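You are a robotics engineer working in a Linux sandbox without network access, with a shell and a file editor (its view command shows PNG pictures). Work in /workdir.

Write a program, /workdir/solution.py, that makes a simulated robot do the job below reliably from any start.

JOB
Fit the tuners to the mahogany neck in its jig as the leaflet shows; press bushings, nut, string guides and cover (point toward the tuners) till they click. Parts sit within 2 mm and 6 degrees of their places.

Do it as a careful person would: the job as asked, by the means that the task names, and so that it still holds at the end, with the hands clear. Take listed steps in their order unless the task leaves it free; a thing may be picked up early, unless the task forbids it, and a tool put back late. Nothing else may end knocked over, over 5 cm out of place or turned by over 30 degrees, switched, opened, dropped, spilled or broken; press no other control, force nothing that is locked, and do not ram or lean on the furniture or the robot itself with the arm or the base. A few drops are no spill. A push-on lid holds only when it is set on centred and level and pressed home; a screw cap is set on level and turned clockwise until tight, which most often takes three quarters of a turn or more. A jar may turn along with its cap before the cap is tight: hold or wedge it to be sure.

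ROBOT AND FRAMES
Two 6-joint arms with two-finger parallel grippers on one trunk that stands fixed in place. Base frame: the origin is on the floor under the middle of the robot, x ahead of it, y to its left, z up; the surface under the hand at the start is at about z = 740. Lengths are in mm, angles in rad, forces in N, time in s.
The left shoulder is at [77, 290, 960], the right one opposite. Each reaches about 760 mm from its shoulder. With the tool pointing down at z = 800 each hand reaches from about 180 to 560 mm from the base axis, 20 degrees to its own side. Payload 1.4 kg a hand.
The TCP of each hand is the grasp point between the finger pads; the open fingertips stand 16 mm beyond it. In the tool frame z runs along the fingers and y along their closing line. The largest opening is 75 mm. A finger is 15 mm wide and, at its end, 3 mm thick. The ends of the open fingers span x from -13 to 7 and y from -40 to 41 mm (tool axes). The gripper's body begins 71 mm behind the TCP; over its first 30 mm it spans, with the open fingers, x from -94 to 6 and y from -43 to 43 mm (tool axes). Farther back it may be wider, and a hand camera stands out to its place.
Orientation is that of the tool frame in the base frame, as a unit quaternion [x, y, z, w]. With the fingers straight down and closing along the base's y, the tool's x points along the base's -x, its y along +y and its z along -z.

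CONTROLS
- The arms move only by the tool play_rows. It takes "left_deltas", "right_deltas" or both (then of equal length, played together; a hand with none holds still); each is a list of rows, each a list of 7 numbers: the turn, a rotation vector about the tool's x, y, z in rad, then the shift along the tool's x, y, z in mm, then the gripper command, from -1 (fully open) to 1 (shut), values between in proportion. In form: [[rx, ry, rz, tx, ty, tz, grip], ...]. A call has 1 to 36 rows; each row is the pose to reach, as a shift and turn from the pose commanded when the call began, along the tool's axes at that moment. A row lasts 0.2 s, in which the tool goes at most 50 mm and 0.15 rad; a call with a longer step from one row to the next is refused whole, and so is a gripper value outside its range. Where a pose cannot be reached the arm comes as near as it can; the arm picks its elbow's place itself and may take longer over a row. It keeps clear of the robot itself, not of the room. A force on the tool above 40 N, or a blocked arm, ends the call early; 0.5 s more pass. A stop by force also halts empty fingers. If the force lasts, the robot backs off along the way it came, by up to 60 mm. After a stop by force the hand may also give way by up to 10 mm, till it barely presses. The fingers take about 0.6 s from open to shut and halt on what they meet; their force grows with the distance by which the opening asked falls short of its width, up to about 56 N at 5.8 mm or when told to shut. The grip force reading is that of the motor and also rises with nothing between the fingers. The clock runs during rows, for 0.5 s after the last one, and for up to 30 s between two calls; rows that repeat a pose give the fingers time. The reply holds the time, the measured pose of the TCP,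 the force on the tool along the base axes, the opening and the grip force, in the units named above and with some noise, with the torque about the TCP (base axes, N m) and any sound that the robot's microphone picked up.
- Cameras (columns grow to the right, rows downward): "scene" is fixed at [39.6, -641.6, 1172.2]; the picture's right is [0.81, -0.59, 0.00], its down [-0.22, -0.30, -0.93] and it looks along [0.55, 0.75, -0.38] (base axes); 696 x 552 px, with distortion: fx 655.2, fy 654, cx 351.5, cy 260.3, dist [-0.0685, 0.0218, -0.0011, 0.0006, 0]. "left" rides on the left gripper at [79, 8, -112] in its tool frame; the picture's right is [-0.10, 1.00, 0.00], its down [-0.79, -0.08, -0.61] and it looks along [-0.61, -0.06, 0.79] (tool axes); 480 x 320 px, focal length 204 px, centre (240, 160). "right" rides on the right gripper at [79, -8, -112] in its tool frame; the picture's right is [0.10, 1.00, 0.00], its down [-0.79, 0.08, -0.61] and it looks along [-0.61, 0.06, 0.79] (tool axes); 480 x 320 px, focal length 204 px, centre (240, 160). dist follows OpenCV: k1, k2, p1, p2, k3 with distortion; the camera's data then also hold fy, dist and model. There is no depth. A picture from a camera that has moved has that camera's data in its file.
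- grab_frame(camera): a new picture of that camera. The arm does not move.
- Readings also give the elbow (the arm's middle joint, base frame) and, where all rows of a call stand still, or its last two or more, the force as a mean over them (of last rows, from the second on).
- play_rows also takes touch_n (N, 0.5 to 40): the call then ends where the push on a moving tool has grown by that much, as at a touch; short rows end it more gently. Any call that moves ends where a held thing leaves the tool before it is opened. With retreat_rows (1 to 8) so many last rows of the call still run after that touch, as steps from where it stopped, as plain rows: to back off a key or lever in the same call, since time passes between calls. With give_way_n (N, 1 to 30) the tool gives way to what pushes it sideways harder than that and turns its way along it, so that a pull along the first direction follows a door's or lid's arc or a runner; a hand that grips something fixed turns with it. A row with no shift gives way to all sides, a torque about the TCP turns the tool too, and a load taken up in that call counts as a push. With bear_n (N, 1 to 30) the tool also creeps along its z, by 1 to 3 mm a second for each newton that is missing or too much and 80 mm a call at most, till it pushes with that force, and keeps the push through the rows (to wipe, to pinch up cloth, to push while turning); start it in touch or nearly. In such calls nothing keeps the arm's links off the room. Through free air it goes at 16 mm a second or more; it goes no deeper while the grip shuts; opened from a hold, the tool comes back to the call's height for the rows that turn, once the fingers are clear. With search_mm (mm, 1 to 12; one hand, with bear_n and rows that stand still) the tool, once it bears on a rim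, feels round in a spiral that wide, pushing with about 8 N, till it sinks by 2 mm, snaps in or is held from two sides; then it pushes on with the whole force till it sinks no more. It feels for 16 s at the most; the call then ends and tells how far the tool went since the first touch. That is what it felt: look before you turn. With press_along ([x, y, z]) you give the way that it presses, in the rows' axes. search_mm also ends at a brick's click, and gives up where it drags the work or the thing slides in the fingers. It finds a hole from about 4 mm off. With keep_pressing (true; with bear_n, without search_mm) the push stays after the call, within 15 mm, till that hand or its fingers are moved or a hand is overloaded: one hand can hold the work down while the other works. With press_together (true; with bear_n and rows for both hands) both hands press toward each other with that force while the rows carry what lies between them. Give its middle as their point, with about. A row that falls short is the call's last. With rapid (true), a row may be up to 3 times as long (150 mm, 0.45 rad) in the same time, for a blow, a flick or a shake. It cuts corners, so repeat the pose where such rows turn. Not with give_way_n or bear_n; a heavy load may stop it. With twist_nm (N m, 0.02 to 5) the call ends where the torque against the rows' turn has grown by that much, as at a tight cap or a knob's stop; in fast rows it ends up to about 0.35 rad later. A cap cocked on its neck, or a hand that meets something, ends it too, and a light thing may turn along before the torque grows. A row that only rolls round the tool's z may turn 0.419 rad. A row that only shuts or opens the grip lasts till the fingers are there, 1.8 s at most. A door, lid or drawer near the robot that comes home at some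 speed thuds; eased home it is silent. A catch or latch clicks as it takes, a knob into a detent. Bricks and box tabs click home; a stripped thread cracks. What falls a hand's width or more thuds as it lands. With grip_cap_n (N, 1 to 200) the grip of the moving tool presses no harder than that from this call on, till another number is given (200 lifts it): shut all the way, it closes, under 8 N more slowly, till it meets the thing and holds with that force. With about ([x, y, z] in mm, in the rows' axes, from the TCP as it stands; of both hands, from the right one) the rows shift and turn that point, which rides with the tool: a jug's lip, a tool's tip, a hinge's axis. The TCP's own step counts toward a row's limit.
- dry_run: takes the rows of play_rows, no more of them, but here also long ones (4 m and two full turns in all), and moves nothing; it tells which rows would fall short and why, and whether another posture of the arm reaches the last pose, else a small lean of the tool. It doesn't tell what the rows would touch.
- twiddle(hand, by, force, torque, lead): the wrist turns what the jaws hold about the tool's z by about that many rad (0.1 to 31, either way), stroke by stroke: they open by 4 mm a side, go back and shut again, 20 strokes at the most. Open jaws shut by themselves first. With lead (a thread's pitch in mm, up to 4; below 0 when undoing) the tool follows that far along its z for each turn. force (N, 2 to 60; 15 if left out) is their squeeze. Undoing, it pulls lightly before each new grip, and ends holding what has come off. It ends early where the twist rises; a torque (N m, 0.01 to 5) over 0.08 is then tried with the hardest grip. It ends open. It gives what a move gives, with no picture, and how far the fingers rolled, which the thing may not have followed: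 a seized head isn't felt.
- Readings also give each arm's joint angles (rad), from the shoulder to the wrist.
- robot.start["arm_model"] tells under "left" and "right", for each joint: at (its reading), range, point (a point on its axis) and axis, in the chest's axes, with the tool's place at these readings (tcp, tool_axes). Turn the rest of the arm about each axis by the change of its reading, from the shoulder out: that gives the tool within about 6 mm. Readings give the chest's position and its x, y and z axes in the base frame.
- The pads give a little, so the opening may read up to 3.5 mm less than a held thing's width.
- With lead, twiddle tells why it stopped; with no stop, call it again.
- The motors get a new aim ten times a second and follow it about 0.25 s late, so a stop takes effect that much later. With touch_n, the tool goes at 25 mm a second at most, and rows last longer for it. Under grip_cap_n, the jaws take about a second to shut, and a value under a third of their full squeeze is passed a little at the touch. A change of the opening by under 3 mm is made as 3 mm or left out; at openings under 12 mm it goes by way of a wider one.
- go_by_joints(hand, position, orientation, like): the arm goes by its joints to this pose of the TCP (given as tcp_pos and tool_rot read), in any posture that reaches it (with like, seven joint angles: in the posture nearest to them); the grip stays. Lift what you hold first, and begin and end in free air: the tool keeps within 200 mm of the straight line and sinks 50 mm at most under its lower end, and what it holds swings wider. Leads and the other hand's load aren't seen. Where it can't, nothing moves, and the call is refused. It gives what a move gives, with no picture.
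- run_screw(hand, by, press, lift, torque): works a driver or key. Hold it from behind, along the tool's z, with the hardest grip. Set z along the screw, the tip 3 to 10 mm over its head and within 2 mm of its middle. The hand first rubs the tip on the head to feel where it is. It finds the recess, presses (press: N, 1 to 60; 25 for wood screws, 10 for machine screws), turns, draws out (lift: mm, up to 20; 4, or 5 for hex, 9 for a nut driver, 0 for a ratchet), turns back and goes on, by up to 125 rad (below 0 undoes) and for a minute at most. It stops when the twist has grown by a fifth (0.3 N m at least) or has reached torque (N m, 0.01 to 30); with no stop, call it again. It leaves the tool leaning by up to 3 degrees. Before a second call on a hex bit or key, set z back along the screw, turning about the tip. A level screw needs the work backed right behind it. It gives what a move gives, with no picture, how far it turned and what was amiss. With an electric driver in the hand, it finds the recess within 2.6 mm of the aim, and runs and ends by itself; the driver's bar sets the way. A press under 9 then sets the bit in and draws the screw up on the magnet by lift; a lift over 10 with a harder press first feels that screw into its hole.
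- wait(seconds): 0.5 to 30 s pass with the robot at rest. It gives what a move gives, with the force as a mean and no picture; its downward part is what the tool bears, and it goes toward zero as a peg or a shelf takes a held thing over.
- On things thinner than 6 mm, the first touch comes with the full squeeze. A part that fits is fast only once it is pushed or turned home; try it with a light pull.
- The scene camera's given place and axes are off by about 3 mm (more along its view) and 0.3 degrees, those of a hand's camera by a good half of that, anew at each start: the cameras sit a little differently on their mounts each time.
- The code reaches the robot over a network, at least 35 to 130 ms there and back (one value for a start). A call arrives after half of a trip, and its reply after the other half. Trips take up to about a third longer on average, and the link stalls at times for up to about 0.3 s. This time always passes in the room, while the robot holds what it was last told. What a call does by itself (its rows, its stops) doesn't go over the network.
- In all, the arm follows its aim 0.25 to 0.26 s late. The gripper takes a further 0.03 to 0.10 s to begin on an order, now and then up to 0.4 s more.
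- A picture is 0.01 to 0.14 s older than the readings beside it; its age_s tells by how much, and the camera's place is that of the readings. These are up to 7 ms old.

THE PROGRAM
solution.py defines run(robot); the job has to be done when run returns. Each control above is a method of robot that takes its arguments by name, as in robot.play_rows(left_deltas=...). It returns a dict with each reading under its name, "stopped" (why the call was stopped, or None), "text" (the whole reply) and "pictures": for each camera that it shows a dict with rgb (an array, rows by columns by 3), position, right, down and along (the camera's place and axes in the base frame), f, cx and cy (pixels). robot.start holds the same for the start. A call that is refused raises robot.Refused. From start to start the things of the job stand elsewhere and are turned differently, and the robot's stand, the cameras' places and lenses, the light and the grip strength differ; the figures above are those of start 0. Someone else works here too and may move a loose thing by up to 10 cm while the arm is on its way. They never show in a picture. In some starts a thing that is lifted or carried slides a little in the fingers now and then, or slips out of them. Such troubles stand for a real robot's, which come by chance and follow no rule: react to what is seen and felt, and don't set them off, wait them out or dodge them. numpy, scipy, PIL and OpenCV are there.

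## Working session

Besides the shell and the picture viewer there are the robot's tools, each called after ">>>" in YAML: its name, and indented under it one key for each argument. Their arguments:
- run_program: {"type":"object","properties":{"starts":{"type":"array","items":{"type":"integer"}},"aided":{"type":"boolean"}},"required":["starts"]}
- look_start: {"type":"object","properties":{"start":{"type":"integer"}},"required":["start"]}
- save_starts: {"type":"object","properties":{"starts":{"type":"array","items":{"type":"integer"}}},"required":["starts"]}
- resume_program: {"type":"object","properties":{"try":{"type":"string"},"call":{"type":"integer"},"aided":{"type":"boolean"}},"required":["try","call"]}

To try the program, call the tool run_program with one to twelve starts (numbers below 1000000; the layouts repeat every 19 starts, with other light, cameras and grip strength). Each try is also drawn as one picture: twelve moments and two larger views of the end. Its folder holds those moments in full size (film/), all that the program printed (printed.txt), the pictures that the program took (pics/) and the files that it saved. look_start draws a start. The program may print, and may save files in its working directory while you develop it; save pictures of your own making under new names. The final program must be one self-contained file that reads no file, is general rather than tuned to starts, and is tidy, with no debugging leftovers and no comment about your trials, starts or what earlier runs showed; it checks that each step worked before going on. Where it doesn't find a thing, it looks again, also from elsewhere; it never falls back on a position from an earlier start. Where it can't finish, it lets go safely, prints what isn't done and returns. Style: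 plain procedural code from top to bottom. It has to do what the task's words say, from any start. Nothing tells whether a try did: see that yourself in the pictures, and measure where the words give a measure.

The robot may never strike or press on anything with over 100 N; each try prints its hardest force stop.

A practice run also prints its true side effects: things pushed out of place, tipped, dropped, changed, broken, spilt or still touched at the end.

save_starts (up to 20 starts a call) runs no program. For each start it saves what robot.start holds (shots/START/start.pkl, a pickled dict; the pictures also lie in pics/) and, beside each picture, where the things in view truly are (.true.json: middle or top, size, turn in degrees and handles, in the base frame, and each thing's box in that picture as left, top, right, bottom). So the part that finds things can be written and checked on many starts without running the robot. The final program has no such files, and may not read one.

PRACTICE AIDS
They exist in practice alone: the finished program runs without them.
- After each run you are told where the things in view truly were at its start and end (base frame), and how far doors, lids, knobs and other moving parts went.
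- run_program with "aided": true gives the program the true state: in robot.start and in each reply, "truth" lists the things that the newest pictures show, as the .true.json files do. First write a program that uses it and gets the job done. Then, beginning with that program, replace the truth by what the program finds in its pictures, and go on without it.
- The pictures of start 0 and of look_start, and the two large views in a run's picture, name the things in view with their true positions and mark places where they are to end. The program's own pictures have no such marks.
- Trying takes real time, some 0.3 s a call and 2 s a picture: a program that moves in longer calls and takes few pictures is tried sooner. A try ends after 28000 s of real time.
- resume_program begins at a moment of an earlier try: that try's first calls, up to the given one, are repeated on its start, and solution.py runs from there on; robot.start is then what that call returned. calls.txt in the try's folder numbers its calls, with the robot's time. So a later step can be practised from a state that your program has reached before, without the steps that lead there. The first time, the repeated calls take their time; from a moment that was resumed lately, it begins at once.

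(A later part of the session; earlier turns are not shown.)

```bash
cd /workdir && cat src/e_motion.py
```

```text
# ---------------------------------------------------------------- moving the arms

STIFFNESS = np.array([80, 80, 80, 10, 10, 10]) * 1e3  # of the joints, in N mm a rad
TRUNK = np.array([(0, 0, 829), (148, 425, 27)])  # the middle and the half sizes of the shelf, in the base frame
# Balls that enclose the gripper: centre, radius, and the share of the opening by which each moves outward.
GRIPPER_BALLS = np.array([(87, 0, -126, 25, 0), (-21, 11, -71, 45, 0), (-52, 0, -150, 42, 0), (-101, 29, -50, 5, 0),
                          (0, 0, 3, 21, 0.5), (-15, -8, -35, 41, 0.5), (-82, 13, -67, 26, 0.5)])
PARKED = {"left": pose(pointing_down(0.6), (250, 500, 930)), "right": pose(pointing_down(-0.6), (250, -520, 930))}


def other(hand):
    return HANDS[hand == "left"]


def reach_cost(hand, tools):
    """How awkward these tool poses are for the arm; infinite where it can't take them."""
    angles = joint_angles(hand, shifted(tools, S.origin))
    offsets = S.state[ARM_STATE[hand]][:6]
    room = np.minimum(angles - offsets - LOWER, UPPER - angles + offsets).min(-1)
    cost = 5 * np.maximum(1.55 - angles[..., 2], 0) ** 2 + 12 * np.maximum(0.3 - room, 0) ** 2
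    return np.where((room > 0.06) & (angles[..., 2] > 0.62), cost, np.inf)


def body_cost(tools, openings=25.0, margin=0.0):
    """A penalty for poses that bring the gripper near the shelf in front of the robot's shoulders."""
    centres = GRIPPER_BALLS[:, :3] + np.reshape(openings, (-1, 1, 1)) * GRIPPER_BALLS[:, 4:] * Y
    points = apply(shifted(tools, S.origin), np.concatenate([centres, centres * [1, -1, 1]], 1))
    beyond = abs(points - TRUNK[0]) - TRUNK[1]
    room = (length(np.maximum(beyond, 0)) + np.minimum(beyond.max(-1), 0) - np.tile(GRIPPER_BALLS[:, 3], 2)).min(-1) - margin
    return np.where(room > -2, (np.maximum(14 - room, 0) / 6) ** 2, np.inf)


def with_lag(hand, reading, angles, lag):
    """The command that lies ahead of a reading by these joint angles, and by those that bear the load."""
    axes, points, frame = joint_axes(hand, angles)
    strain = np.cross(axes, reading[:3, 3] - points)[:, 2] * S.arm[hand].load / STIFFNESS
    return joint_axes(hand, angles + lag + strain)[2] @ inverse(frame) @ reading


def rows_for(hand, start, commands):
    steps = inverse(start) @ np.array(commands)
    turns = turn_of(steps)
    for before, vector in zip(turns, turns[1:]):
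        if length(vector - before) > np.pi:
            vector -= 2 * np.pi * unit(vector)
    return np.c_[turns, steps[:, :3, 3], np.full(len(steps), S.arm[hand].grip)].tolist()


def play(hand, rows, **options):
    """Plays rows, and notices when a part leaves the fingers."""
    steps = np.vstack([np.r_[np.zeros(6), rows[0][6]], rows])
    splits = np.maximum(length(np.diff(steps[:, :3], axis=0)) / 0.14, length(np.diff(steps[:, 3:6], axis=0)) / 45).astype(int) + 1
    rows = np.vstack([np.linspace(before, row, count + 1)[1:] for before, row, count in zip(steps, steps[1:], splits)])[:36]
    reply = call("play_rows", **{hand + "_deltas": rows.tolist()}, **options)
    take_readings(reply)
    if reply["stopped"]:
        S.arm[hand].lag, S.arm[hand].windup = np.zeros(6), np.zeros(6)
    for each in HANDS:
        check_grip(each)
    return reply


def check_grip(hand):
    arm = S.arm[hand]
    if arm.held and not max(arm.held.width - 4.5, 2.5) < arm.width < arm.held.width + 2.5:
        note("lost", width=arm.width, at=tool_pose(hand)[:3, 3])
        kind, arm.held, arm.load = arm.held.kind, None, 0.0
        S.missed_at = None if kind == "neck" else tool_pose(hand)[:3, 3]
        raise Setback(f"the {kind} isn't in the fingers as it should be")


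def friction_band(angles):
    """How far each joint trails its command while it turns; the shoulder's friction grows with its load."""
    spread = UPPER_ARM * np.sin(angles[1]) + FOREARM * np.sin(angles[1] + angles[2] - ELBOW_BEND)
    return np.array([0.004, 0.004 + 2.4e-5 * spread, 0.0085, 0.0065, 0.006, 0.005])


def follow(hand, readings, **options):
    """Leads the arm through these readings, allowing for the friction in its joints.

    arm.lag tells where each joint's command stands in the band within which the joint sticks,
    and arm.windup how far it has gone beyond that while the tool was held up.
    """
    arm = S.arm[hand]
    path = joint_angles(hand, np.array([arm.reading, *readings]))
    path = np.where(np.isnan(path), arm.angles, path)
    start, commands = with_lag(hand, arm.reading, path[0], arm.lag + arm.windup), []
    for reading, before, angles in zip(readings, path, path[1:]):
        pull = np.clip(abs(angles - before) / 0.001 - 0.3, 0, 1)
        arm.lag = arm.lag + pull * (np.sign(angles - before) * friction_band(angles) - arm.lag)
        commands.append(with_lag(hand, reading, angles, arm.lag))
    arm.windup = np.zeros(6)
    return play(hand, rows_for(hand, start, commands), **options)


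def jacobian(hand, point):
    """The twist about a point of the tool that each joint makes."""
    arm = S.arm[hand]
    axes, points, _ = joint_axes(hand, arm.angles)
    lever = (arm.reading @ np.r_[point, 1])[:3] - points
    return np.c_[axes, np.cross(axes, lever)].T


def nudge(hand, tool, point=12 * Z, stiffness=70.0, pace=3.0, **options):
    """A small move that brings a point of the tool to its place, at the cost of a slight turn.

    Turning a joint backward is unsure, so joints that would have to are left out where others can do the job.
    """
    arm, now = S.arm[hand], tool_pose(hand)
    miss = twist_between(now @ pose(position=point), tool @ pose(position=point))
    weights = np.r_[np.broadcast_to(stiffness, 3), 1, 1, 1]
    slopes, band = jacobian(hand, point) * weights[:, None], friction_band(arm.angles)
    best = (np.inf, None)
    for used in np.ndindex((2,) * 6):
        active = slopes * used
        step = np.linalg.solve(active.T @ active + 400 * np.eye(6), active.T @ (weights * miss))
        doubt = (0.14 * abs(np.sign(step) * band - arm.lag) + 0.0003) * used
        cost = np.sum((weights * miss - active @ step) ** 2) + np.sum((slopes * doubt) ** 2) + 400 * step @ step
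        best = min(best, (cost, step), key=lambda option: option[0])
    step, start, angles = best[1], arm.reading, arm.angles
    edge = np.where(step != 0, np.sign(step) * band, arm.lag)
    lag = arm.lag + 0.8 * (edge - arm.lag)
    count, unwound = int(length(miss[3:]) / pace) + 1, arm.windup * (miss[5] > 0.5)
    commands = [with_lag(hand, start, angles, lag + step * (k + 1) / count) for k in range(count)]
    reply = play(hand, rows_for(hand, with_lag(hand, start, angles, arm.lag + unwound), commands), **options)
    moved = arm.angles - angles
    note("nudge", ask=(step * 1e3).round().astype(int).tolist(), cmd=((lag + step - arm.lag - unwound) * 1e3).round().astype(int).tolist(), got=(moved * 1e3).round().astype(int).tolist())
    if not reply["stopped"]:
        ahead = lag + step - moved
        arm.lag = np.where((moved * step > 0) & (abs(moved) > 0.0015), edge, np.clip(ahead, -band, band))
        held_up = slopes[5] @ (moved - step) > min(1.0, -0.6 * miss[5]) and miss[5] < -0.5
        arm.windup = np.clip(arm.windup - unwound + ahead - arm.lag, -0.05, 0.05) * held_up
    return reply


def press(hand, point, forces):
    """Pushes straight down through a point of the tool, harder each time, until something clicks.

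    Each joint is wound up by just the torque that it has to bear, so that the soft wrist doesn't fold.
    """
    arm = S.arm[hand]
    start, angles, strain = arm.reading, arm.angles, -jacobian(hand, point)[5] / STIFFNESS
    command = with_lag(hand, start, angles, arm.lag + arm.windup)
    for force in forces:
        target = with_lag(hand, start, angles, arm.lag + force * strain)
        reply = play(hand, rows_for(hand, command, straight(command, target, 6) + [target] * 2))
        command = target
        note("press", force=force, read=arm.force, moved=twist_between(start @ pose(position=point), arm.reading @ pose(position=point)))
        if S.clicks > 0 or reply["stopped"]:
            break
    if not reply["stopped"]:
        play(hand, rows_for(hand, command, straight(command, start, 10)))
    arm.lag, arm.windup = np.zeros(6), np.zeros(6)


def bear(hand, load):
    """Winds the joints up to carry this weight."""
    arm = S.arm[hand]
    before = with_lag(hand, arm.reading, arm.angles, arm.lag)
    arm.load = load
    play(hand, rows_for(hand, before, straight(before, with_lag(hand, arm.reading, arm.angles, arm.lag), 3)))


def straight(start, end, pace):
    twist = twist_between(start, end)
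    count = int(max(length(twist[3:]) / pace, length(twist[:3]) / min(0.1, pace / 100))) + 1
    return [twisted(start, twist * k / count) for k in range(1, count + 1)]


def glide(hand, tool, pace=20.0, **options):
    """Moves the tool straight to a pose, at so many mm a row."""
    readings = straight(S.arm[hand].reading, reading_for(hand, tool), pace)
    for first in range(0, len(readings), 36):
        reply = follow(hand, readings[first:first + 36], **options)
        if reply["stopped"]:
            break
    return reply


def miss_of(hand, tool, point=12 * Z):
    """How far a point of the tool is from where it would be in this pose."""
    return (tool @ np.r_[point, 1] - tool_pose(hand) @ np.r_[point, 1])[:3]


def settle(hand, tool, across=0.8, along=1.0, tries=3, point=12 * Z, **options):
    """Nudges the tool until its point is so near its place, sideways and in height."""
    for _ in range(tries):
        miss = miss_of(hand, tool, point)
        if length(miss[:2]) < across and abs(miss[2]) < along:
            return True
        stopped = nudge(hand, tool, point, **options)["stopped"]
        note("settle", miss=miss_of(hand, tool, point), across=across, q3=S.arm[hand].angles[2])
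        if stopped:
            break
    miss = miss_of(hand, tool, point)
    return length(miss[:2]) < across and abs(miss[2]) < along


def clear_height():
    """The height at which the tool, with what it holds, passes over all that is on the bench."""
    kinds = [arm.held.kind for arm in S.arm.values() if arm.held]
    return 895.0 if "neck" in kinds else 838.0 if kinds and not kinds[0].endswith("tuner") else 850.0


def rise(hand):
    """Lifts the tool, drawing it toward the shoulder where the arm is too short."""
    tool = tool_pose(hand)
    if tool[2, 3] < clear_height() - 8:
        glide(hand, above(hand, tool, clear_height()))


def above(hand, tool, height):
    """The nearest pose at this height over a tool pose that the arm can take."""
    inward = unit((np.array([60, 300 * SIDE[hand], 0]) - S.origin - tool[:3, 3]) * [1, 1, 0])
    lifted = shifted(tool, Z * max(height - tool[2, 3], 0))
    options = np.array([twisted(lifted, np.r_[np.cross(Z, inward) * lean, inward * back])
                        for back in (0, 10, 25, 50) for lean in (0, 0.1, 0.2, 0.35)])
    return options[np.argmin(np.minimum(reach_cost(hand, options) + 0.3 * body_cost(options, S.arm[hand].width), 50) + 0.3 * np.arange(len(options)))]


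def sweep(hand, tool, pace=30.0):
    """Swings the arm through free air by its joints, never lower than on a straight line."""
    arm, goal = S.arm[hand], reading_for(hand, tool)
    start, end = arm.angles, joint_angles(hand, goal)
    if np.isnan(end).any():
        raise Setback(f"a place is out of the {hand} arm's reach")
    shares = np.linspace(0, 1, 41)
    path = np.array([joint_axes(hand, start + share * (end - start))[2] for share in shares])
    misfit = twist_between(path[0], arm.reading), twist_between(path[-1], goal)
    path = np.array([twisted(step, (1 - share) * misfit[0] + share * misfit[1]) for step, share in zip(path, shares)])
    path[:, 2, 3] = np.maximum(path[:, 2, 3], np.linspace(path[0, 2, 3], path[-1, 2, 3], 41))
    effort = np.maximum(length(np.diff(path[:, :3, 3], axis=0)) / pace, length(turn_of(inverse(path[:-1]) @ path[1:])) / (pace / 260))
    effort = np.r_[0, np.cumsum(effort + 1e-9)]
    count = int(effort[-1]) + 1
    places = np.interp(np.arange(1, count + 1) * effort[-1] / count, effort, np.arange(41))
    readings = [twisted(path[k], (place - k) * twist_between(path[k], path[k + 1]))
                for place, k in zip(places, np.minimum(places.astype(int), 39))]
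    for first in range(0, count, 24):
        if follow(hand, readings[first:first + 24])["stopped"]:
            raise Setback(f"the {hand} arm was stopped on its way")


def park(hand):
    if length(S.arm[hand].reading[:3, 3] - PARKED[hand][:3, 3]) > 60 and not S.arm[hand].held:
        rise(hand)
        sweep(hand, shifted(PARKED[hand], -S.origin))


def travel(hand, tool, slack=10.0):
    """Takes the tool up, across and down to within so much of a pose, with the other arm out of the way."""
    park(other(hand))
    S.active = hand
    rise(hand)
    sweep(hand, above(hand, tool, clear_height()))
    for _ in range(2):
        if length(miss_of(hand, tool)) > 5 and glide(hand, tool)["stopped"]:
            raise Setback(f"the {hand} hand was stopped")
    if length(miss_of(hand, tool)) > slack:
        raise Setback(f"the {hand} hand didn't get to its place")


def can_reach(hand, tools):
    """Asks the robot whether the arm gets through these poses without meeting the robot's body."""
    arm, readings = S.arm[hand], [reading_for(hand, tool) for tool in tools]
    end = joint_angles(hand, readings[0])
    if np.isnan(end).any():
        return False
    park(other(hand))
    way = np.array([joint_axes(hand, angles)[2] for angles in np.linspace(arm.angles, end, 6)[1:-1]])
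    way[:, 2, 3] = np.maximum(way[:, 2, 3], np.linspace(arm.reading[2, 3], readings[0][2, 3], 6)[1:-1])
    start = with_lag(hand, arm.reading, arm.angles, arm.lag + arm.windup)
    reply = call("dry_run", **{hand + "_deltas": rows_for(hand, start, [*way, *readings])})
    return "fall short" not in reply["text"]


def set_fingers(hand, width, **options):
    """Opens or shuts the fingers to a width; 0 shuts them with force."""
    S.arm[hand].grip = float(np.clip(1 - width / 37.5, -1, 1))
    return play(hand, [[0, 0, 0, 0, 0, 0, S.arm[hand].grip]] * 2, **options)


def viewpoint(hand, target, distance, yaw=None, steepness=18 * DEG):
    """A tool pose from which the camera sees the target from this far, well ahead of the fingers."""
    outward = target + S.origin - [60, 300 * SIDE[hand], 0]
    wanted = np.arctan2(outward[1], outward[0]) if yaw is None else yaw
    options, costs = [], []
    for swing in np.arange(-90, 91, 15) * DEG:
        for pitch in np.arange(-20, 41, 10) * DEG:
            rotation = pointing_down(wanted + swing, pitch)
            sight = rotation @ [-np.sin(steepness), 0, np.cos(steepness)]
            options.append(pose(rotation, target - distance * sight - rotation @ S.arm[hand].mount[:3, 3]))
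            costs.append(abs(swing) + 2 * abs(pitch))
    options = np.array(options)
    options[:, 2, 3] = np.maximum(options[:, 2, 3], 825)
    nearness = np.maximum(170 - (options @ S.arm[hand].mount)[:, 0, 3] - S.origin[0], 0) / 20
    costs = costs + reach_cost(hand, options) + body_cost(options, S.arm[hand].width, 10) + nearness
    return options[np.argmin(costs)], np.min(costs)
```

```bash
cd /workdir && cat src/h_handle.py
```

```text
# ---------------------------------------------------------------- looking closely

def landmarks_in(cameras):
    """Roughly how many landmarks each of these cameras would have near by in its picture."""
    frames = np.array([S.body[name] for name in BODY_STATE])[S.marks[::6, 16].astype(int)]
    local = apply(inverse(cameras), apply(frames, S.marks[::6, None, :3])[:, 0])
    x, y, depth = np.moveaxis(local, -1, 0)
    return np.sum((abs(x) < 1.1 * depth) & (y > -0.75 * depth) & (y < 0.2 * depth) & (depth < 300), 1)


def close_views(spot, radius, count=2, hands=HANDS):
    """Looks at a spot from near by, each time from another side."""
    choices = np.array([(yaw, pitch, distance) for yaw in np.arange(0, 360, 20) * DEG
                        for pitch in np.array([-10, 8, 22, 34]) * DEG for distance in (115, 135, 160, 190, 230) if distance > 3.5 * radius])
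    rotations = np.array([pointing_down(yaw, pitch) for yaw, pitch, _ in choices])
    sights = rotations @ [-np.sin(0.24), 0, np.cos(0.24)]
    line = spot - sights[:, None] * np.arange(12, 90, 3.0)[:, None]
    over_shelf = spot + S.origin + sights * (SHELF[2] - spot[2]) / sights[:, 2:]
    blocked = 4 * np.any(ground_at(line) > line[..., 2] - 3, 1) + 12 * np.all(abs(over_shelf[:, :2]) < SHELF[:2] + radius / 2, 1)
    tools, costs = {}, {}
    for hand in hands:
        tools[hand] = pose(rotations, spot - sights * choices[:, 2:] - rotations @ S.arm[hand].mount[:3, 3])
        costs[hand] = (0.4 * reach_cost(hand, tools[hand]) + body_cost(tools[hand], S.arm[hand].width, 10) + choices[:, 2] / 50 + blocked
                       + 2 * abs(choices[:, 1] - 0.4) + clash_cost(shifted(tools[hand], -14 * Z), S.arm[hand].width)
                       + 3 * np.exp(-landmarks_in(tools[hand] @ S.arm[hand].mount) / 10))
    views = []
    for _ in range(count + 3):
        hand = min(hands, key=lambda each: costs[each].min() - 1.0 * (each == S.active))
        k = costs[hand].argmin()
        if len(views) == count or costs[hand][k] == np.inf:
            break
        for each in hands:
            costs[each] += 3 * np.exp(-(length(sights - sights[k]) / 0.55) ** 2)
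        costs[hand][k] = np.inf
        if can_reach(hand, [tools[hand][k]]):
            travel(hand, tools[hand][k], np.inf)
            views.append(look(hand))
    if not views:
        raise Setback("no camera gets near")
    return views


def look_closer(part):
    """Replaces a loose part by what close views show there; gives the nearest such part, or None, and the views."""
    map_obstacles()
    model, spot = S.shapes[part.kind], middle_of(part)
    part.inspected = True
    views = close_views(apply(part.frame, model.hull).mean(0), model.radius)
    S.parts.remove(part)
    area = [(spot[k] - model.radius - 8, spot[k] + model.radius + 8) for k in (0, 1)]
    found = find_parts(views, area, S.parts)
    S.parts += found
    note("inspect", views=views, part=part, found=found)
    nearest = min(found, key=lambda each: length(middle_of(each) - spot), default=None)
    if nearest:
        nearest.inspected, nearest.tries, nearest.failed = True, part.tries, part.failed
    return nearest, views


def inspect(part):
    """Makes sure of a loose part's pose before it is gripped."""
    seen, views = look_closer(part)
    if seen is None or seen.kind != part.kind:
        S.missed_at = None if seen else middle_of(part)
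        raise Setback(f"the {part.kind} isn't where it was")
    if seen.kind == "nut":
        find_nut_top(seen, views)
    if not S.shapes[seen.kind].spins:
        seen.frame = upright_spin(seen.frame)
    return seen


def refit(kind, views, frame, modes, steps=np.zeros((0, 6))):
    """Fits a part near an expected pose, starting from that pose and from these twists of it.

    The modes are the twists by which the pose may be off.
    """
    model = S.shapes[kind]
    prior, hub = inverse(modes.T @ modes), apply(frame, np.array([model.weight], float))[0]
    twists = np.vstack([np.zeros(6), steps])
    frames = refine(model, views, np.array([twisted(frame, twist, hub) for twist in twists]), prior, False, (2.0, 1.4, 1.0, 0.8))
    score, colour, edges = appraise(model, views, frames)
    k = np.argmax(score - 0.012 * abs(score.max()) * np.sqrt(np.sum(twists @ prior * twists, 1)))
    return Record(kind=kind, frame=frames[k], score=score[k], colour=colour[k], edges=edges[k])


def star(*sizes):
    """Twists of these sizes along each of the six axes, either way."""
    steps = np.vstack([np.diag(size) for size in sizes])
    return np.vstack([steps, -steps])[np.tile(steps.any(1), 2)]


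def is_there(seen):
    return seen.colour + 2 * seen.edges > 0.45 and seen.edges > 0.12 and seen.colour > -0.15


def measure(kind, goal, rise, count):
    """How a part sits that should be at a goal, or up to so far above it; None if it isn't to be seen there."""
    model = S.shapes[kind]
    map_obstacles()
    views = close_views(apply(goal, model.hull).mean(0), model.radius, count)
    steps = np.vstack([star([0.2, 0.2, 0, 1.5, 1.5, 0]) + np.r_[np.zeros(5), lift] for lift in (0, rise)] + [np.r_[np.zeros(5), rise / 2]])
    seen = refit(kind, views, goal, np.diag([0.1, 0.1, 0.1, 2, 2, 3]), steps)
    note("measure", views=views, part=seen, off=twist_between(goal, seen.frame))
    return seen.frame if is_there(seen) else None


def slot_signs(frame, view):
    """How much darker a nut in this pose is where its string slots would be than between them; negative if no darker."""
    sight = unit(apply(inverse(frame), view.camera[None, :3, 3])[0] - [0, 0, 9.6])
    bands = [(np.linspace((0, -1.8, 9.6), (0, 1.8, 9.6), 8), sight[2]),
             (np.linspace((0, 2.45, 8.2), (0, 2.45, 10), 8) * [1, np.sign(sight[1]), 1], abs(sight[1]))]
    places = np.linspace(-1, 1, 5)[:, None, None] + np.arange(-17.5, 18, 3.5)[:, None] + np.linspace(-0.6, 0.6, 5)
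    signs = 0.0
    for band, facing in bands:
        pixels = project(view.camera, (band + places[..., None, None] * X) @ frame[:3, :3].T + frame[:3, 3])[0]
        if facing > 0.2 and not sample(view.mask, pixels, cv2.INTER_NEAREST).any():
            light = sample(view.rgb.mean(2), pixels, cv2.INTER_CUBIC)
            light = light.mean(3).min(2) / light.max()
            signs += facing * (np.mean(light[:, 1::2] - (light[:, :-1:2] + light[:, 2::2]) / 2, 1).max() - 0.05)
    return signs


def find_nut_top(nut, views):
    """Settles which long edge of the nut is its top, with more views if these leave it in doubt."""
    flipped = nut.frame @ pose(turn(np.pi * X), 9.6 * Z)
    lead = sum(slot_signs(nut.frame, view) - slot_signs(flipped, view) for view in views)
    note("slots", lead=lead)
    if abs(lead) < 0.12:
        lead += sum(slot_signs(nut.frame, view) - slot_signs(flipped, view) for view in close_views(middle_of(nut), 22, 5))
        note("slots", lead=lead)
    if lead < 0:
        nut.frame = flipped


# ---------------------------------------------------------------- picking up and setting down

def approach_of(tool):
    """The way up that keeps a part between the open fingers."""
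    return unit(Z - tool[:3, 1] * tool[2, 1])


def squeezed(kind, frame, grip):
    """A part's pose in the tool frame once the pads have lined it up as the grip intends."""
    closing = grip[:3, 1]
    wanted = frame[:3, :3].T @ Y
    closing = unit(wanted * [1, 1, 0]) if kind not in ("nut", "cover") else closing
    centre = apply(frame, grip[None, :3, 3] + 12 * grip[:3, 2])[0]
    frame = twisted(frame, np.r_[np.cross(frame[:3, :3] @ closing, Y), 0, 0, 0], centre)
    return shifted(frame, Y * (inverse(grip)[1, 3] - frame[1, 3]))


def feasible_move(part, goal, detour):
    """The best move for a part among those that the robot says it can make, or None."""
    map_obstacles(part)
    for _ in range(8):
        move = plan_move(part, goal, detour)
        if move.cost == np.inf:
            break
        tool = part.frame @ move.grip
        part.failed.append((move.hand, tool))
        set_fingers(move.hand, move.width + OPENING)
        if can_reach(move.hand, [shifted(tool, 25 * approach_of(tool)), tool]):
            return move
    return None


def drag(part):
    """Bears lightly on a part that the fingers can't get round, and drags it into the open."""
    cost, hand, tool, tip, way = plan_drag(part)
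    if cost == np.inf:
        raise Setback(f"no arm gets at the {part.kind}")
    note("drag", cost=cost, hand=hand, way=way, part=part)
    set_fingers(hand, 0)
    travel(hand, shifted(tool, 20 * Z))
    look(hand)
    for height in (10, 4, 0):
        settle(hand, shifted(tool, height * Z), 1.2, 1.2, 3, tip)
    bear(hand, -3.0)
    glide(hand, shifted(tool_pose(hand), way + 4 * unit(way)), 3)
    bear(hand, 0.0)
    glide(hand, shifted(tool, way + 25 * Z), 8)
    set_fingers(hand, 25)
    part.frame, part.failed = shifted(part.frame, 0.7 * way), []


def pick(part, move, goal):
    hand, arm = move.hand, S.arm[move.hand]
    tool = part.frame @ move.grip
    way, height = approach_of(tool), 28 if part.kind.endswith("tuner") or part.lodged else 17
    travel(hand, shifted(tool, (height + 4) * way))
    settle(hand, shifted(tool, height * way), 2.5, 3, 2, pace=6)
    view = look(hand)
    seen = refit(part.kind, [view], part.frame, np.diag([0.01, 0.01, 0.02, 1, 1, 0.1]), star([0, 0, 0, 2, 2, 0]))
    note("before", view=view, part=seen, change=twist_between(part.frame, seen.frame))
    part.lodged = False
    if not is_there(seen):
        raise Setback(f"the {part.kind} isn't where it was")
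    tool = seen.frame @ move.grip
    settle(hand, shifted(tool, (height - 7) * way), 1.5, 3, 3, pace=5)
    for _ in range(3):
        settle(hand, shifted(tool, 4 * way), 1.3, 2, 3, pace=5)
        if settle(hand, tool, 1.7, 0.8, 3):
            break
    set_fingers(hand, 0)
    reached = tool_pose(hand)
    note("shut", miss=twist_between(tool, reached), width=arm.width)
    arm.held = Record(kind=part.kind, frame=squeezed(part.kind, inverse(reached) @ seen.frame, move.grip), width=move.width, goal=goal)
    check_grip(hand)
    S.parts.remove(part)
    glide(hand, shifted(reached, 25 * way), 8)


def see_held(hand):
    """Corrects where the held part sits in the fingers: it mostly creeps a little, and now and then it slides."""
    view, held, tool = look(hand), S.arm[hand].held, tool_pose(hand)
    frame = tool @ held.frame
    hub, (x, y, z) = apply(frame, np.array([S.shapes[held.kind].weight], float))[0], tool[:3, :3].T
    swing = np.r_[y, np.cross(y, hub - tool[:3, 3] - 12 * z)]
    spin = np.r_[frame[:3, 2], np.cross(frame[:3, 2], hub - frame[:3, 3])] * held.kind.endswith("tuner")
    modes = np.array([swing, spin, np.r_[0, 0, 0, x], np.r_[0, 0, 0, z]])
    crept, slid = (refit(held.kind, [view], frame, np.vstack([modes * sizes, np.diag([0.008] * 3 + [0.25] * 3)]),
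                         np.vstack([modes * sizes * share for share in (-1.5, -0.7, 0.7, 1.5)]))
                   for sizes in np.array([[0.012, 0.06, 0.8, 0.8], [0.2, 0.15, 3, 3]])[..., None])
    seen = slid if slid.edges > max(crept.edges + 0.15, 0.36) and slid.score > crept.score else crept
    note("held", view=view, part=seen, change=twist_between(frame, seen.frame), slid=seen is slid, other=(round(crept.edges, 2), round(slid.edges, 2)))
    if seen.edges > 0.27 and is_there(seen):
        held.frame = inverse(tool) @ seen.frame


def hold_over(hand, goals, height):
    """Brings the held part over the handiest of these goals, and gives that goal."""
    held = S.arm[hand].held
    map_obstacles()
    tools = goals @ inverse(held.frame)
    costs = np.min([pose_cost(hand, shifted(tools, lift * Z), held.width + OPENING) + 2 * lift for lift in (0.5, 1.5, 3)], 0)
    for k in np.argsort(costs)[:4]:
        if costs[k] < np.inf and can_reach(hand, [shifted(tools[k], height * Z), tools[k]]):
            travel(hand, shifted(tools[k], (height + 6) * Z))
            settle(hand, shifted(tools[k], height * Z), 2, 2, 2, pace=6)
            see_held(hand)
            return goals[k]
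    raise Setback(f"the {held.kind} can't be brought to its place in this grip")


def bring(hand, frame, across, along, tries):
    """Nudges the held part to a pose, minding its foot most; gives how far the foot is then off."""
    held = S.arm[hand].held
    tool, foot = frame @ inverse(held.frame), held.frame[:3, 3]
    settle(hand, tool, across, along, tries, foot)
    return -miss_of(hand, tool, foot)


def lower_into(hand, goal, depth, taps=26):
    """Lowers the held part into a recess; as long as it lands on the rim, it is lifted and tried a little farther off."""
    rims = [depth - 0.4]
    for tap in range(taps):
        aim = turn(2.4 * tap * Z) @ X * 0.5 * np.sqrt(max(tap - 1, 0))
        bring(hand, shifted(goal, aim + (depth + 1.8) * Z), 0.7, 1.0, 4)
        off = aim + bring(hand, shifted(goal, aim + (depth - 5) * Z), 0, 0, 1) + (depth - 5) * Z
        note("tap", aim=aim, off=off)
        if off[2] < np.median(rims) - 0.8:
            off[2] = bring(hand, shifted(goal, off * [1, 1, 0]), 0, 0, 1)[2]
            note("sink", z=off[2])
        if off[2] < depth - 3.2:
            return
        rims.append(off[2])
    raise Setback(f"the {S.arm[hand].held.kind} won't go into its place")


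def let_go(hand):
    """Opens the fingers a little and lifts them clear."""
    arm, tool = S.arm[hand], tool_pose(hand)
    held, arm.held = arm.held, None
    S.parts.append(new_part(held.kind, tool @ held.frame, edges=1.0))
    set_fingers(hand, max(held.width + OPENING, 13))
    glide(hand, shifted(tool, 30 * approach_of(tool)), 6)
    return S.parts[-1]


def set_aside(hand):
    """Sets the held part down where it can be gripped afresh."""
    held = S.arm[hand].held
    map_obstacles()
    finishing = {each: finishing_costs(each, held.kind, held.goal) for each in HANDS}
    _, tool, cost = staging(hand, held.kind, inverse(held.frame)[None], np.array([held.width + OPENING]), np.zeros(1), held.goal, finishing)
    if cost == np.inf:
        raise Setback(f"there is nowhere to set the {held.kind} down")
    frame = hold_over(hand, (tool @ held.frame)[None], 12)
    bring(hand, shifted(frame, 4 * Z), 2, 1.5, 2)
    bring(hand, shifted(frame, -0.3 * Z), 2.5, 0.8, 2)
    note("aside", off=twist_between(frame, tool_pose(hand) @ held.frame), part=Record(kind=held.kind, frame=frame))
    return let_go(hand)


def fetch(kind, goal):
    """Gets a loose part of this kind into a hand, in a grip that serves to bring it to the goal."""
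    if not loose_parts(kind):
        raise Setback(f"no loose {kind} is in sight")
    part = min(loose_parts(kind), key=lambda each: length(middle_of(each) - goal[:3, 3]) + 300 * each.tries - 1e4 * each.lodged)
    for detour in (3.5, 5, 7, 10, 14, 20):
        part.tries += 1
        part = part if part.lodged else inspect(part)
        move, stuck = feasible_move(part, goal, detour), part.lodged
        note("plan", move=move)
        if move is None and stuck:
            raise Setback(f"the {kind} is stuck where no arm gets at it")
        if move is None:
            drag(part)
            continue
        pick(part, move, goal)
        if move.direct and not stuck:
            return move.hand
        part = set_aside(move.hand)
    raise Setback(f"the {kind} won't come to hand")


def sits_well(frame, goal, round_part, across, low, high, lean):
    """Whether a pose is so near a goal: sideways, in height and in its turn."""
    off = twist_between(goal, frame)
    return length(off[3:5]) < across and low < off[5] < high and length(off[:2]) < lean and (round_part or abs(off[2]) < lean)


def found_in_place(kind, goal, rise):
    """After a setback: the part that has come to stand at a goal all the same, or None."""
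    if not S.setbacks or any(part.lodged for part in S.parts):
        return None
    frame = measure(kind, goal, rise, 2)
    if frame is None or not sits_well(frame, goal, not S.shapes[kind].spins, 2.5, -2, rise, 9 * DEG):
        return None
    part = new_part(kind, frame, edges=1.0)
    S.parts = [each for each in S.parts if each.fitted or distance_to(part, middle_of(each)) > 2.5] + [part]
    return part


def confirm(part, goal, rise, *limits):
    """Looks whether a part is in its place, and once more if it doesn't seem so; if not, it counts as loose again."""
    for count in (2, 4):
        frame = measure(part.kind, goal, rise, count)
        part.fitted = frame is not None and sits_well(frame, goal, not S.shapes[part.kind].spins, *limits)
        part.frame, part.lodged = part.frame if frame is None else frame, frame is not None and not part.fitted
        if part.fitted:
            return
    raise Setback(f"the {part.kind} doesn't sit in its place")
```

```bash
cd /workdir && cat src/g_plan.py
```

```text
# ---------------------------------------------------------------- choosing grips

def gripper_points():
    """Points on the lower part of a finger (y from its inner face), on its upper part, and on the body."""
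    def finger(levels, spacing):
        rows = []
        for z in levels:
            low, high, thick = (np.interp(-z, -FINGER_SECTIONS[:, 0], FINGER_SECTIONS[:, k]) for k in (1, 2, 3))
            across = np.linspace(low, high, int((high - low) / spacing) + 2)
            rows += [(x, y, z) for x in across for y in ((0, thick) if x in (low, high) or z == 16 else (thick,))]
        return np.array(rows)

    body = [(x, y, z) for x in (-94, 20) for y in (-43, -21, 0, 21, 43) for z in (-71, -101, -190)]
    body += [(79 + x, y, -112 + z) for x, z in ((15, 13), (-13, 15), (18, -18)) for y in (-24, -8, 8, 24)]
    return finger((16, 13, 10, 6, 2, -2, -6), 4), finger((-11, -18, -25, -33, -42, -51, -60), 14), np.array(body)


LOWER_FINGER, UPPER_FINGER, BODY_POINTS = gripper_points()
OPENING = 7.0  # by this much the fingers stand wider than a part as they come and go


def grip_choices(kind, holds):
    """Tool poses in a part's frame. A hold is (its centre, the fingers' closing lines, its width, depths in the pads)."""
    tools, widths, costs = [], [], []
    for centre, lines, width, depths in holds:
        spots = np.array([(x, 0, 16 - depth) for x in (-2.5, 0.5, 3.3) for depth in depths] + [(x, 0, 16 - depths[0]) for x in (-4.2, 4.8)])
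        inside = np.minimum(16 - spots[:, 2], np.minimum(6 - spots[:, 0], 0.8 * (spots[:, 0] + 5) + 0.6 * (16 - spots[:, 2])))
        for line in lines:
            for pitch in np.arange(-180, 180, 6) * DEG:
                rotation = turn(line) @ pointing_down(0, pitch)
                frames = pose(rotation, centre - spots @ rotation.T)
                x, y, z = np.moveaxis(apply(inverse(frames), S.shapes[kind].skin[:, :3]), -1, 0)
                fouled = (abs(y) > width / 2 + 0.3) & (abs(y) < width / 2 + 11 + 0.2 * (16 - z)) & (z < 17.5) & (x < 7.5) & (x > -6.5 - 0.8 * (16 - z))
                clear = ~fouled.any(1)
                tools += list(frames[clear])
                widths += [width] * clear.sum()
                costs += list(0.25 * np.maximum(4.2 - inside[clear], 0) ** 2 + 0.02 * abs(spots[clear, 0] - 0.5))
    tools, widths = np.array(tools), np.array(widths)
    return Record(tools=tools, widths=widths, costs=np.array(costs), righting=righting_costs(kind, tools, widths + OPENING))


def righting_costs(kind, tools, openings):
    """For each grip, the cost of standing the part upright on the table with it."""
    up, slack = S.shapes[kind].rests[0]
    if up[2] < 1:
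        return np.inf
    return np.min([table_cost(rested(kind, turn(tools[:, :3, 1] * share * slack * DEG), TABLE * Z) @ tools, openings) + 2.5 * share**2
                   for share in (-1, -0.5, 0, 0.5, 1)], 0)


def part_grips():
    around = np.outer(np.arange(0, 360, 15) * DEG, Z)
    along_x, along_y, along_z = around[6::12], around[::12], np.outer([-90 * DEG, 90 * DEG], X)
    post = [((0, 0, 27), around, 5.8, (7,))]
    holds = {"far tuner": post, "near tuner": post,
             "bushing": [((0, 0, 6.9), around, 14.1, (1.3, 2.2, 3, 3.8, 5)), ((0, 0, 2.6), around, 9.1, (1.4, 2.4))],
             "guide": [((0, 0, 14.1), around, 11.3, (2.2, 3, 3.8, 5, 7)), ((0, 0, 7.4), around, 7.0, (1.4, 2.2))],
             "nut": [*(((0, 0, z), along_x, 43.0, (1.2, 1.8, 2.6, 3.6, 5)) for z in (3, 4.8, 6.6)),
                     *(((0, 0, z), along_y, 4.9, (1.4, 2.2, 3)) for z in (1.6, 8)), ((0, 0, 4.8), along_z, 9.6, (1.0, 1.6))],
             "cover": [((0, -0.7, 7.5), along_y, 36.1, (1, 2.2, 3, 3.8)), ((0, 7.3, 7.5), along_x, 20.8, (1, 2.2, 3, 3.8)),
                       ((0, -4.7, 7.5), along_x, 18.0, (1, 2.2, 3)), ((0, 0, 2.2), along_y, 21.3, (1.4, 2.2, 3))]}
    return {kind: grip_choices(kind, holds[kind]) for kind in holds}


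def map_obstacles(ignored=None):
    """Heights of the bench and of all parts but one, widened a little and a lot."""
    map_ground()
    heights = S.ground.copy()
    for part in S.parts:
        if part is not ignored:
            points = apply(part.frame, S.shapes[part.kind].skin[:, :3])
            cells = np.clip((points[:, :2] - MAP_CORNER + 0.5).astype(int), 0, np.subtract(MAP_SIZE, 1))
            np.maximum.at(heights, tuple(cells.T), points[:, 2])
    x, y = np.arange(MAP_SIZE[0]) + MAP_CORNER[0], np.arange(MAP_SIZE[1]) + MAP_CORNER[1]
    leaflet = TABLE + np.outer(np.clip(2.4 * (x - 205), 0, 300), y > -105)
    heights = np.maximum(heights, leaflet).astype(np.float32)
    S.obstacles = [cv2.dilate(heights, cv2.getStructuringElement(cv2.MORPH_ELLIPSE, (size, size))) for size in (3, 7, 13)]


def clash_cost(tools, openings, obstacles=None):
    """How close the gripper comes to things in these poses; infinite where it would touch them."""
    def gap(points, heights):
        world = apply(tools.astype(np.float32), points.astype(np.float32))
        return (world[..., 2] - ground_at(world, heights)).min(-1)

    def both(finger):
        points = finger + np.reshape(openings, (-1, 1, 1)) * Y / 2
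        return np.concatenate([points, points * [1, -1, 1]], 1)

    tight, wide, wider = obstacles or S.obstacles
    tips, near = gap(both(LOWER_FINGER), tight), gap(both(LOWER_FINGER), wide)
    rest = np.minimum(gap(both(UPPER_FINGER), wider), gap(BODY_POINTS, wider) - 3)
    cost = 0.5 * np.maximum(1.8 - tips, 0) ** 2 + np.clip(0.5 - near, 0, 2) + 0.04 * np.maximum(8 - rest, 0) ** 2
    return np.where((tips > 0.3) & (rest > 1.5), cost, np.inf)


def tilt_cost(tools):
    """A penalty for tool poses that lean; infinite where they lean too far."""
    lean, roll = np.arccos(np.clip(-tools[:, 2, 2], -1, 1)), abs(tools[:, 2, 1])
    return np.where((lean < 61 * DEG) & (roll < 0.72), 2.2 * lean**2 + 3 * roll**2, np.inf)


def pose_cost(hand, tools, openings):
    """How poorly these tool poses suit the arm and the room round them."""
    costs, openings = tilt_cost(tools), np.broadcast_to(openings, len(tools))
    chosen = np.nonzero(costs < np.inf)[0]
    down = tools[chosen]
    costs[chosen] += reach_cost(hand, down) + 0.3 * np.minimum(reach_cost(hand, shifted(down, 30 * Z)), 10) + body_cost(down, openings[chosen])
    chosen = np.nonzero(costs < np.inf)[0]
    costs[chosen] += clash_cost(tools[chosen], openings[chosen])
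    return costs


def table_cost(tools, openings):
    """How poorly these tool poses would do over a bare table."""
    costs = tilt_cost(tools)
    chosen = np.nonzero(costs < np.inf)[0]
    costs[chosen] += clash_cost(tools[chosen], openings[chosen], [np.broadcast_to(TABLE, MAP_SIZE)] * 3)
    return costs


def handiest(tools, openings, costs, count):
    """Those of these tool poses that do best over a bare table, no two of them turned alike."""
    costs = costs + table_cost(tools, openings)
    ranked = np.argsort(costs)[:np.sum(costs < np.inf)]
    first = np.unique(np.round(tools[ranked, :3, :3].reshape(-1, 9) * 12) + 0.0, axis=0, return_index=True)[1]
    return ranked[np.sort(first)[:count]]


def upright_spin(frame):
    """The same pose of a round part, spun so that its y axis is level."""
    level = np.cross(Z, frame[:3, 2])
    level = unit(level) if length(level) > 1e-4 else Y
    return pose(np.c_[np.cross(level, frame[:3, 2]), level, frame[:3, 2]], frame[:3, 3])


def spun(frame, angles):
    return frame @ pose(turn(np.outer(angles, Z)))


def equal_goals(kind, goal):
    """The poses that are as good as the goal, by the part's symmetry."""
    count = S.shapes[kind].spins or 24
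    return spun(goal, np.arange(count) * 2 * np.pi / count)


def unspun(tools):
    """The same grips on a round part, spun so that the fingers close along its y axis."""
    return pose(turn(np.outer(np.arctan2(tools[:, 0, 1], tools[:, 1, 1]), Z))) @ tools


def finishing_costs(hand, kind, goal):
    """For each grip, the least cost of bringing the part to the goal with it."""
    grips = S.grips[kind]
    tools = grips.tools if S.shapes[kind].spins else unspun(grips.tools)
    _, first, back = np.unique(np.round(tools.reshape(-1, 16), 2) + 0.0, axis=0, return_index=True, return_inverse=True)
    return np.min([pose_cost(hand, frame @ tools[first], grips.widths[first] + OPENING) for frame in equal_goals(kind, goal)], 0)[back]


def pick_costs(hand, part):
    grips = S.grips[part.kind]
    tools = part.frame @ grips.tools
    costs = pose_cost(hand, tools, grips.widths + OPENING) + grips.costs
    for tried_hand, tried in part.failed:
        costs += (tried_hand == hand) * 4 * np.exp(-(length(tools[:, :3, :3] - tried[:3, :3]).sum(1) / 0.9) ** 2)
    return costs


def free_spots(kind, hands, near, count=5):
    """Level, empty places on the bench that suit both of these hands."""
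    def is_even(radius):
        disc = cv2.getStructuringElement(cv2.MORPH_ELLIPSE, (2 * int(radius) + 1,) * 2)
        return ground_at(grid, cv2.dilate(S.obstacles[0], disc) - cv2.erode(S.ground, disc)) < 0.5

    radius = S.shapes[kind].radius - 6 * kind.endswith("tuner")
    grid = np.array([(x, y, 0.0) for x in range(int(TABLE_FRONT + radius) + 25, 170, 4) for y in range(-300, 420, 12)])
    grid[:, 2] = ground_at(grid)
    usable = is_even(radius + 2) & (grid[:, 2] < 755) & (grid[:, 0] + S.origin[0] > 240)
    spots, cramped = grid[usable], sum(~is_even(radius + more)[usable] for more in (6, 10, 14))
    crowding = np.maximum(ground_at(spots, cv2.dilate(S.obstacles[0], np.ones((91, 91)))) - spots[:, 2] - 10, 0)
    costs = crowding / 20 + 0.6 * cramped + length(spots[:, :2] - near[:2]) / 250 + 0.7 * (spots[:, 2] > TABLE + 1)
    for hand in hands:
        outward = np.arctan2(*(spots + S.origin - [60, 300 * SIDE[hand], 0])[:, 1::-1].T)
        options = [pose(turn(np.outer(outward, Z)) @ pointing_down(0, pitch), spots + 25 * Z) for pitch in (0, 0.3, 0.6)]
        costs = costs + np.min([reach_cost(hand, tools) + body_cost(tools) + 1.2 * k for k, tools in enumerate(options)], 0)
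    chosen = []
    while len(chosen) < count and costs.min(initial=np.inf) < np.inf:
        chosen.append(spots[costs.argmin()])
        costs[length((spots - chosen[-1]) / [45, 130, 100]) < 1] = np.inf
    return chosen


def rested(kind, rotations, spot):
    """Poses of a part with these orientations that just touch level ground at a spot."""
    model = S.shapes[kind]
    positions = spot - rotations @ np.array(model.weight, float)
    positions[:, 2] = spot[2] - (rotations[:, 2] @ model.hull.T).min(1)
    return pose(rotations, positions)


def releases(kind, rest, slack, tools, openings, grip_costs):
    """Ways to let a part go within so many degrees of a resting attitude, as (tool poses, which grips, costs)."""
    which = np.arange(len(tools))
    if not S.shapes[kind].spins:
        tools, which = np.vstack([unspun(tools), pose(turn(np.pi * Z)) @ unspun(tools)]), np.tile(which, 2)
    shares = np.repeat(np.linspace(-1, 1, 9), len(tools))
    tools, which = np.tile(tools, (9, 1, 1)), np.tile(which, 9)
    rotations = turn(tools[:, :3, 1] @ rest.T * shares[:, None] * slack * DEG) @ rest
    placed, costs = rested(kind, rotations, TABLE * Z) @ tools, grip_costs[which] + 2.5 * shares**2
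    chosen = handiest(placed, openings[which], costs, 40)
    return placed[chosen], which[chosen], costs[chosen]


def onward_costs(kind, rest, places, finishing):
    """For a part at rest in each of these places, the least cost of taking it to its goal, or of standing it up first."""
    grips, costs = S.grips[kind], np.full(len(places), 22 + 3 * np.arccos(rest[2, 2]))
    tools, openings = rested(kind, rest[None], TABLE * Z) @ grips.tools, grips.widths + OPENING
    for hand in HANDS:
        extra = np.minimum(finishing[hand], 8 + grips.righting) + grips.costs
        for k in handiest(tools, openings, extra, 40):
            costs = np.minimum(costs, extra[k] + pose_cost(hand, places @ tools[k], openings[k]))
    return costs


def staging(hand, kind, tools, openings, grip_costs, goal, finishing):
    """The best way to set a part down for a fresh grip, as (which of these grips, the tool's pose, the cost)."""
    best = (None, None, np.inf)
    finisher = min(HANDS, key=lambda each: finishing[each].min())
    spots = np.reshape(free_spots(kind, {hand, finisher}, goal[:3, 3]), (-1, 1, 3))
    places = pose(turn(np.outer(np.arange(24) * 15 * DEG, Z)), spots - TABLE * Z).reshape(-1, 4, 4)
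    for up, slack in S.shapes[kind].rests if len(places) else []:
        rest = with_up(np.array(up, float))
        options = releases(kind, rest, slack, tools, openings, grip_costs)
        later = onward_costs(kind, rest, places, finishing) if len(options[0]) else None
        for placed, which, cost in zip(*options):
            costs = cost + later + pose_cost(hand, places @ placed, openings[which])
            if costs.min() < best[2]:
                best = (which, places[costs.argmin()] @ placed, costs.min())
    return best


def plan_move(part, goal, detour):
    """Chooses the hand and the grip that bring a part to its goal, or else, at the cost of a detour, a step nearer to it."""
    grips, plans = S.grips[part.kind], []
    costs = {hand: pick_costs(hand, part) for hand in HANDS}
    finishing = {hand: finishing_costs(hand, part.kind, goal) for hand in HANDS}
    for hand in HANDS:
        total = costs[hand] + finishing[hand]
        plans.append((total.min(), hand, total.argmin(), True))
    for hand in HANDS if min(plans)[0] > detour + 2 else []:
        chosen = np.nonzero(costs[hand] < min(costs[hand].min() + 8, min(plans)[0] - detour))[0]
        if len(chosen):
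            which, _, cost = staging(hand, part.kind, grips.tools[chosen], grips.widths[chosen] + OPENING, costs[hand][chosen], goal, finishing)
            if cost < np.inf:
                plans.append((cost + detour, hand, chosen[which], False))
    cost, hand, index, direct = min(plans)
    return Record(hand=hand, grip=grips.tools[index], width=grips.widths[index], direct=direct, cost=cost)


def pressing_poses(top):
    """Tool poses with the fingertips' flat ends or their lowest edge on a point, and where that point is in the tool."""
    yaws, pitches = np.array([(yaw, pitch) for yaw in range(0, 360, 10) for pitch in (0, *range(10, 41, 5))]).T * DEG
    rotations = np.array([pointing_down(yaw, pitch) for yaw, pitch in zip(yaws, pitches)])
    tips = np.outer(np.where(pitches > 0, 5.8, 0.5), X) + 16.3 * Z
    return pose(rotations, top - np.einsum("nij,nj->ni", rotations, tips)), tips


def plan_drag(part):
    """Chooses how to drag a part to where the fingers have more room, as (cost, hand, tool, its touching point, way)."""
    model, plans = S.shapes[part.kind], [(np.inf, None, None, None, None)]
    skin, hub = apply(part.frame, model.skin[:, :3]), apply(part.frame, np.array([model.weight], float))[0]
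    tools, tips = pressing_poses(skin[np.argmax(skin[:, 2] - 0.3 * length(skin[:, :2] - hub[:2]))])
    for way in (turn(np.outer(np.arange(0, 360, 30) * DEG, Z))[:, None, :, 0] * np.array([12, 22, 36])[:, None]).reshape(-1, 3):
        if resting_lift(model, shifted(part.frame, np.outer([0.3, 0.6, 1], way))).max() < 2 and hub[0] + way[0] > TABLE_FRONT + 20:
            there = new_part(part.kind, shifted(part.frame, way))
            later = min(40, *(pick_costs(hand, there).min() for hand in HANDS)) + length(way) / 20
            for hand in HANDS:
                costs = later + pose_cost(hand, tools, 0) + pose_cost(hand, shifted(tools, way), 0)
                plans.append((costs.min(), hand, tools[costs.argmin()], tips[costs.argmin()], way))
    return min(plans, key=lambda plan: plan[0])
```

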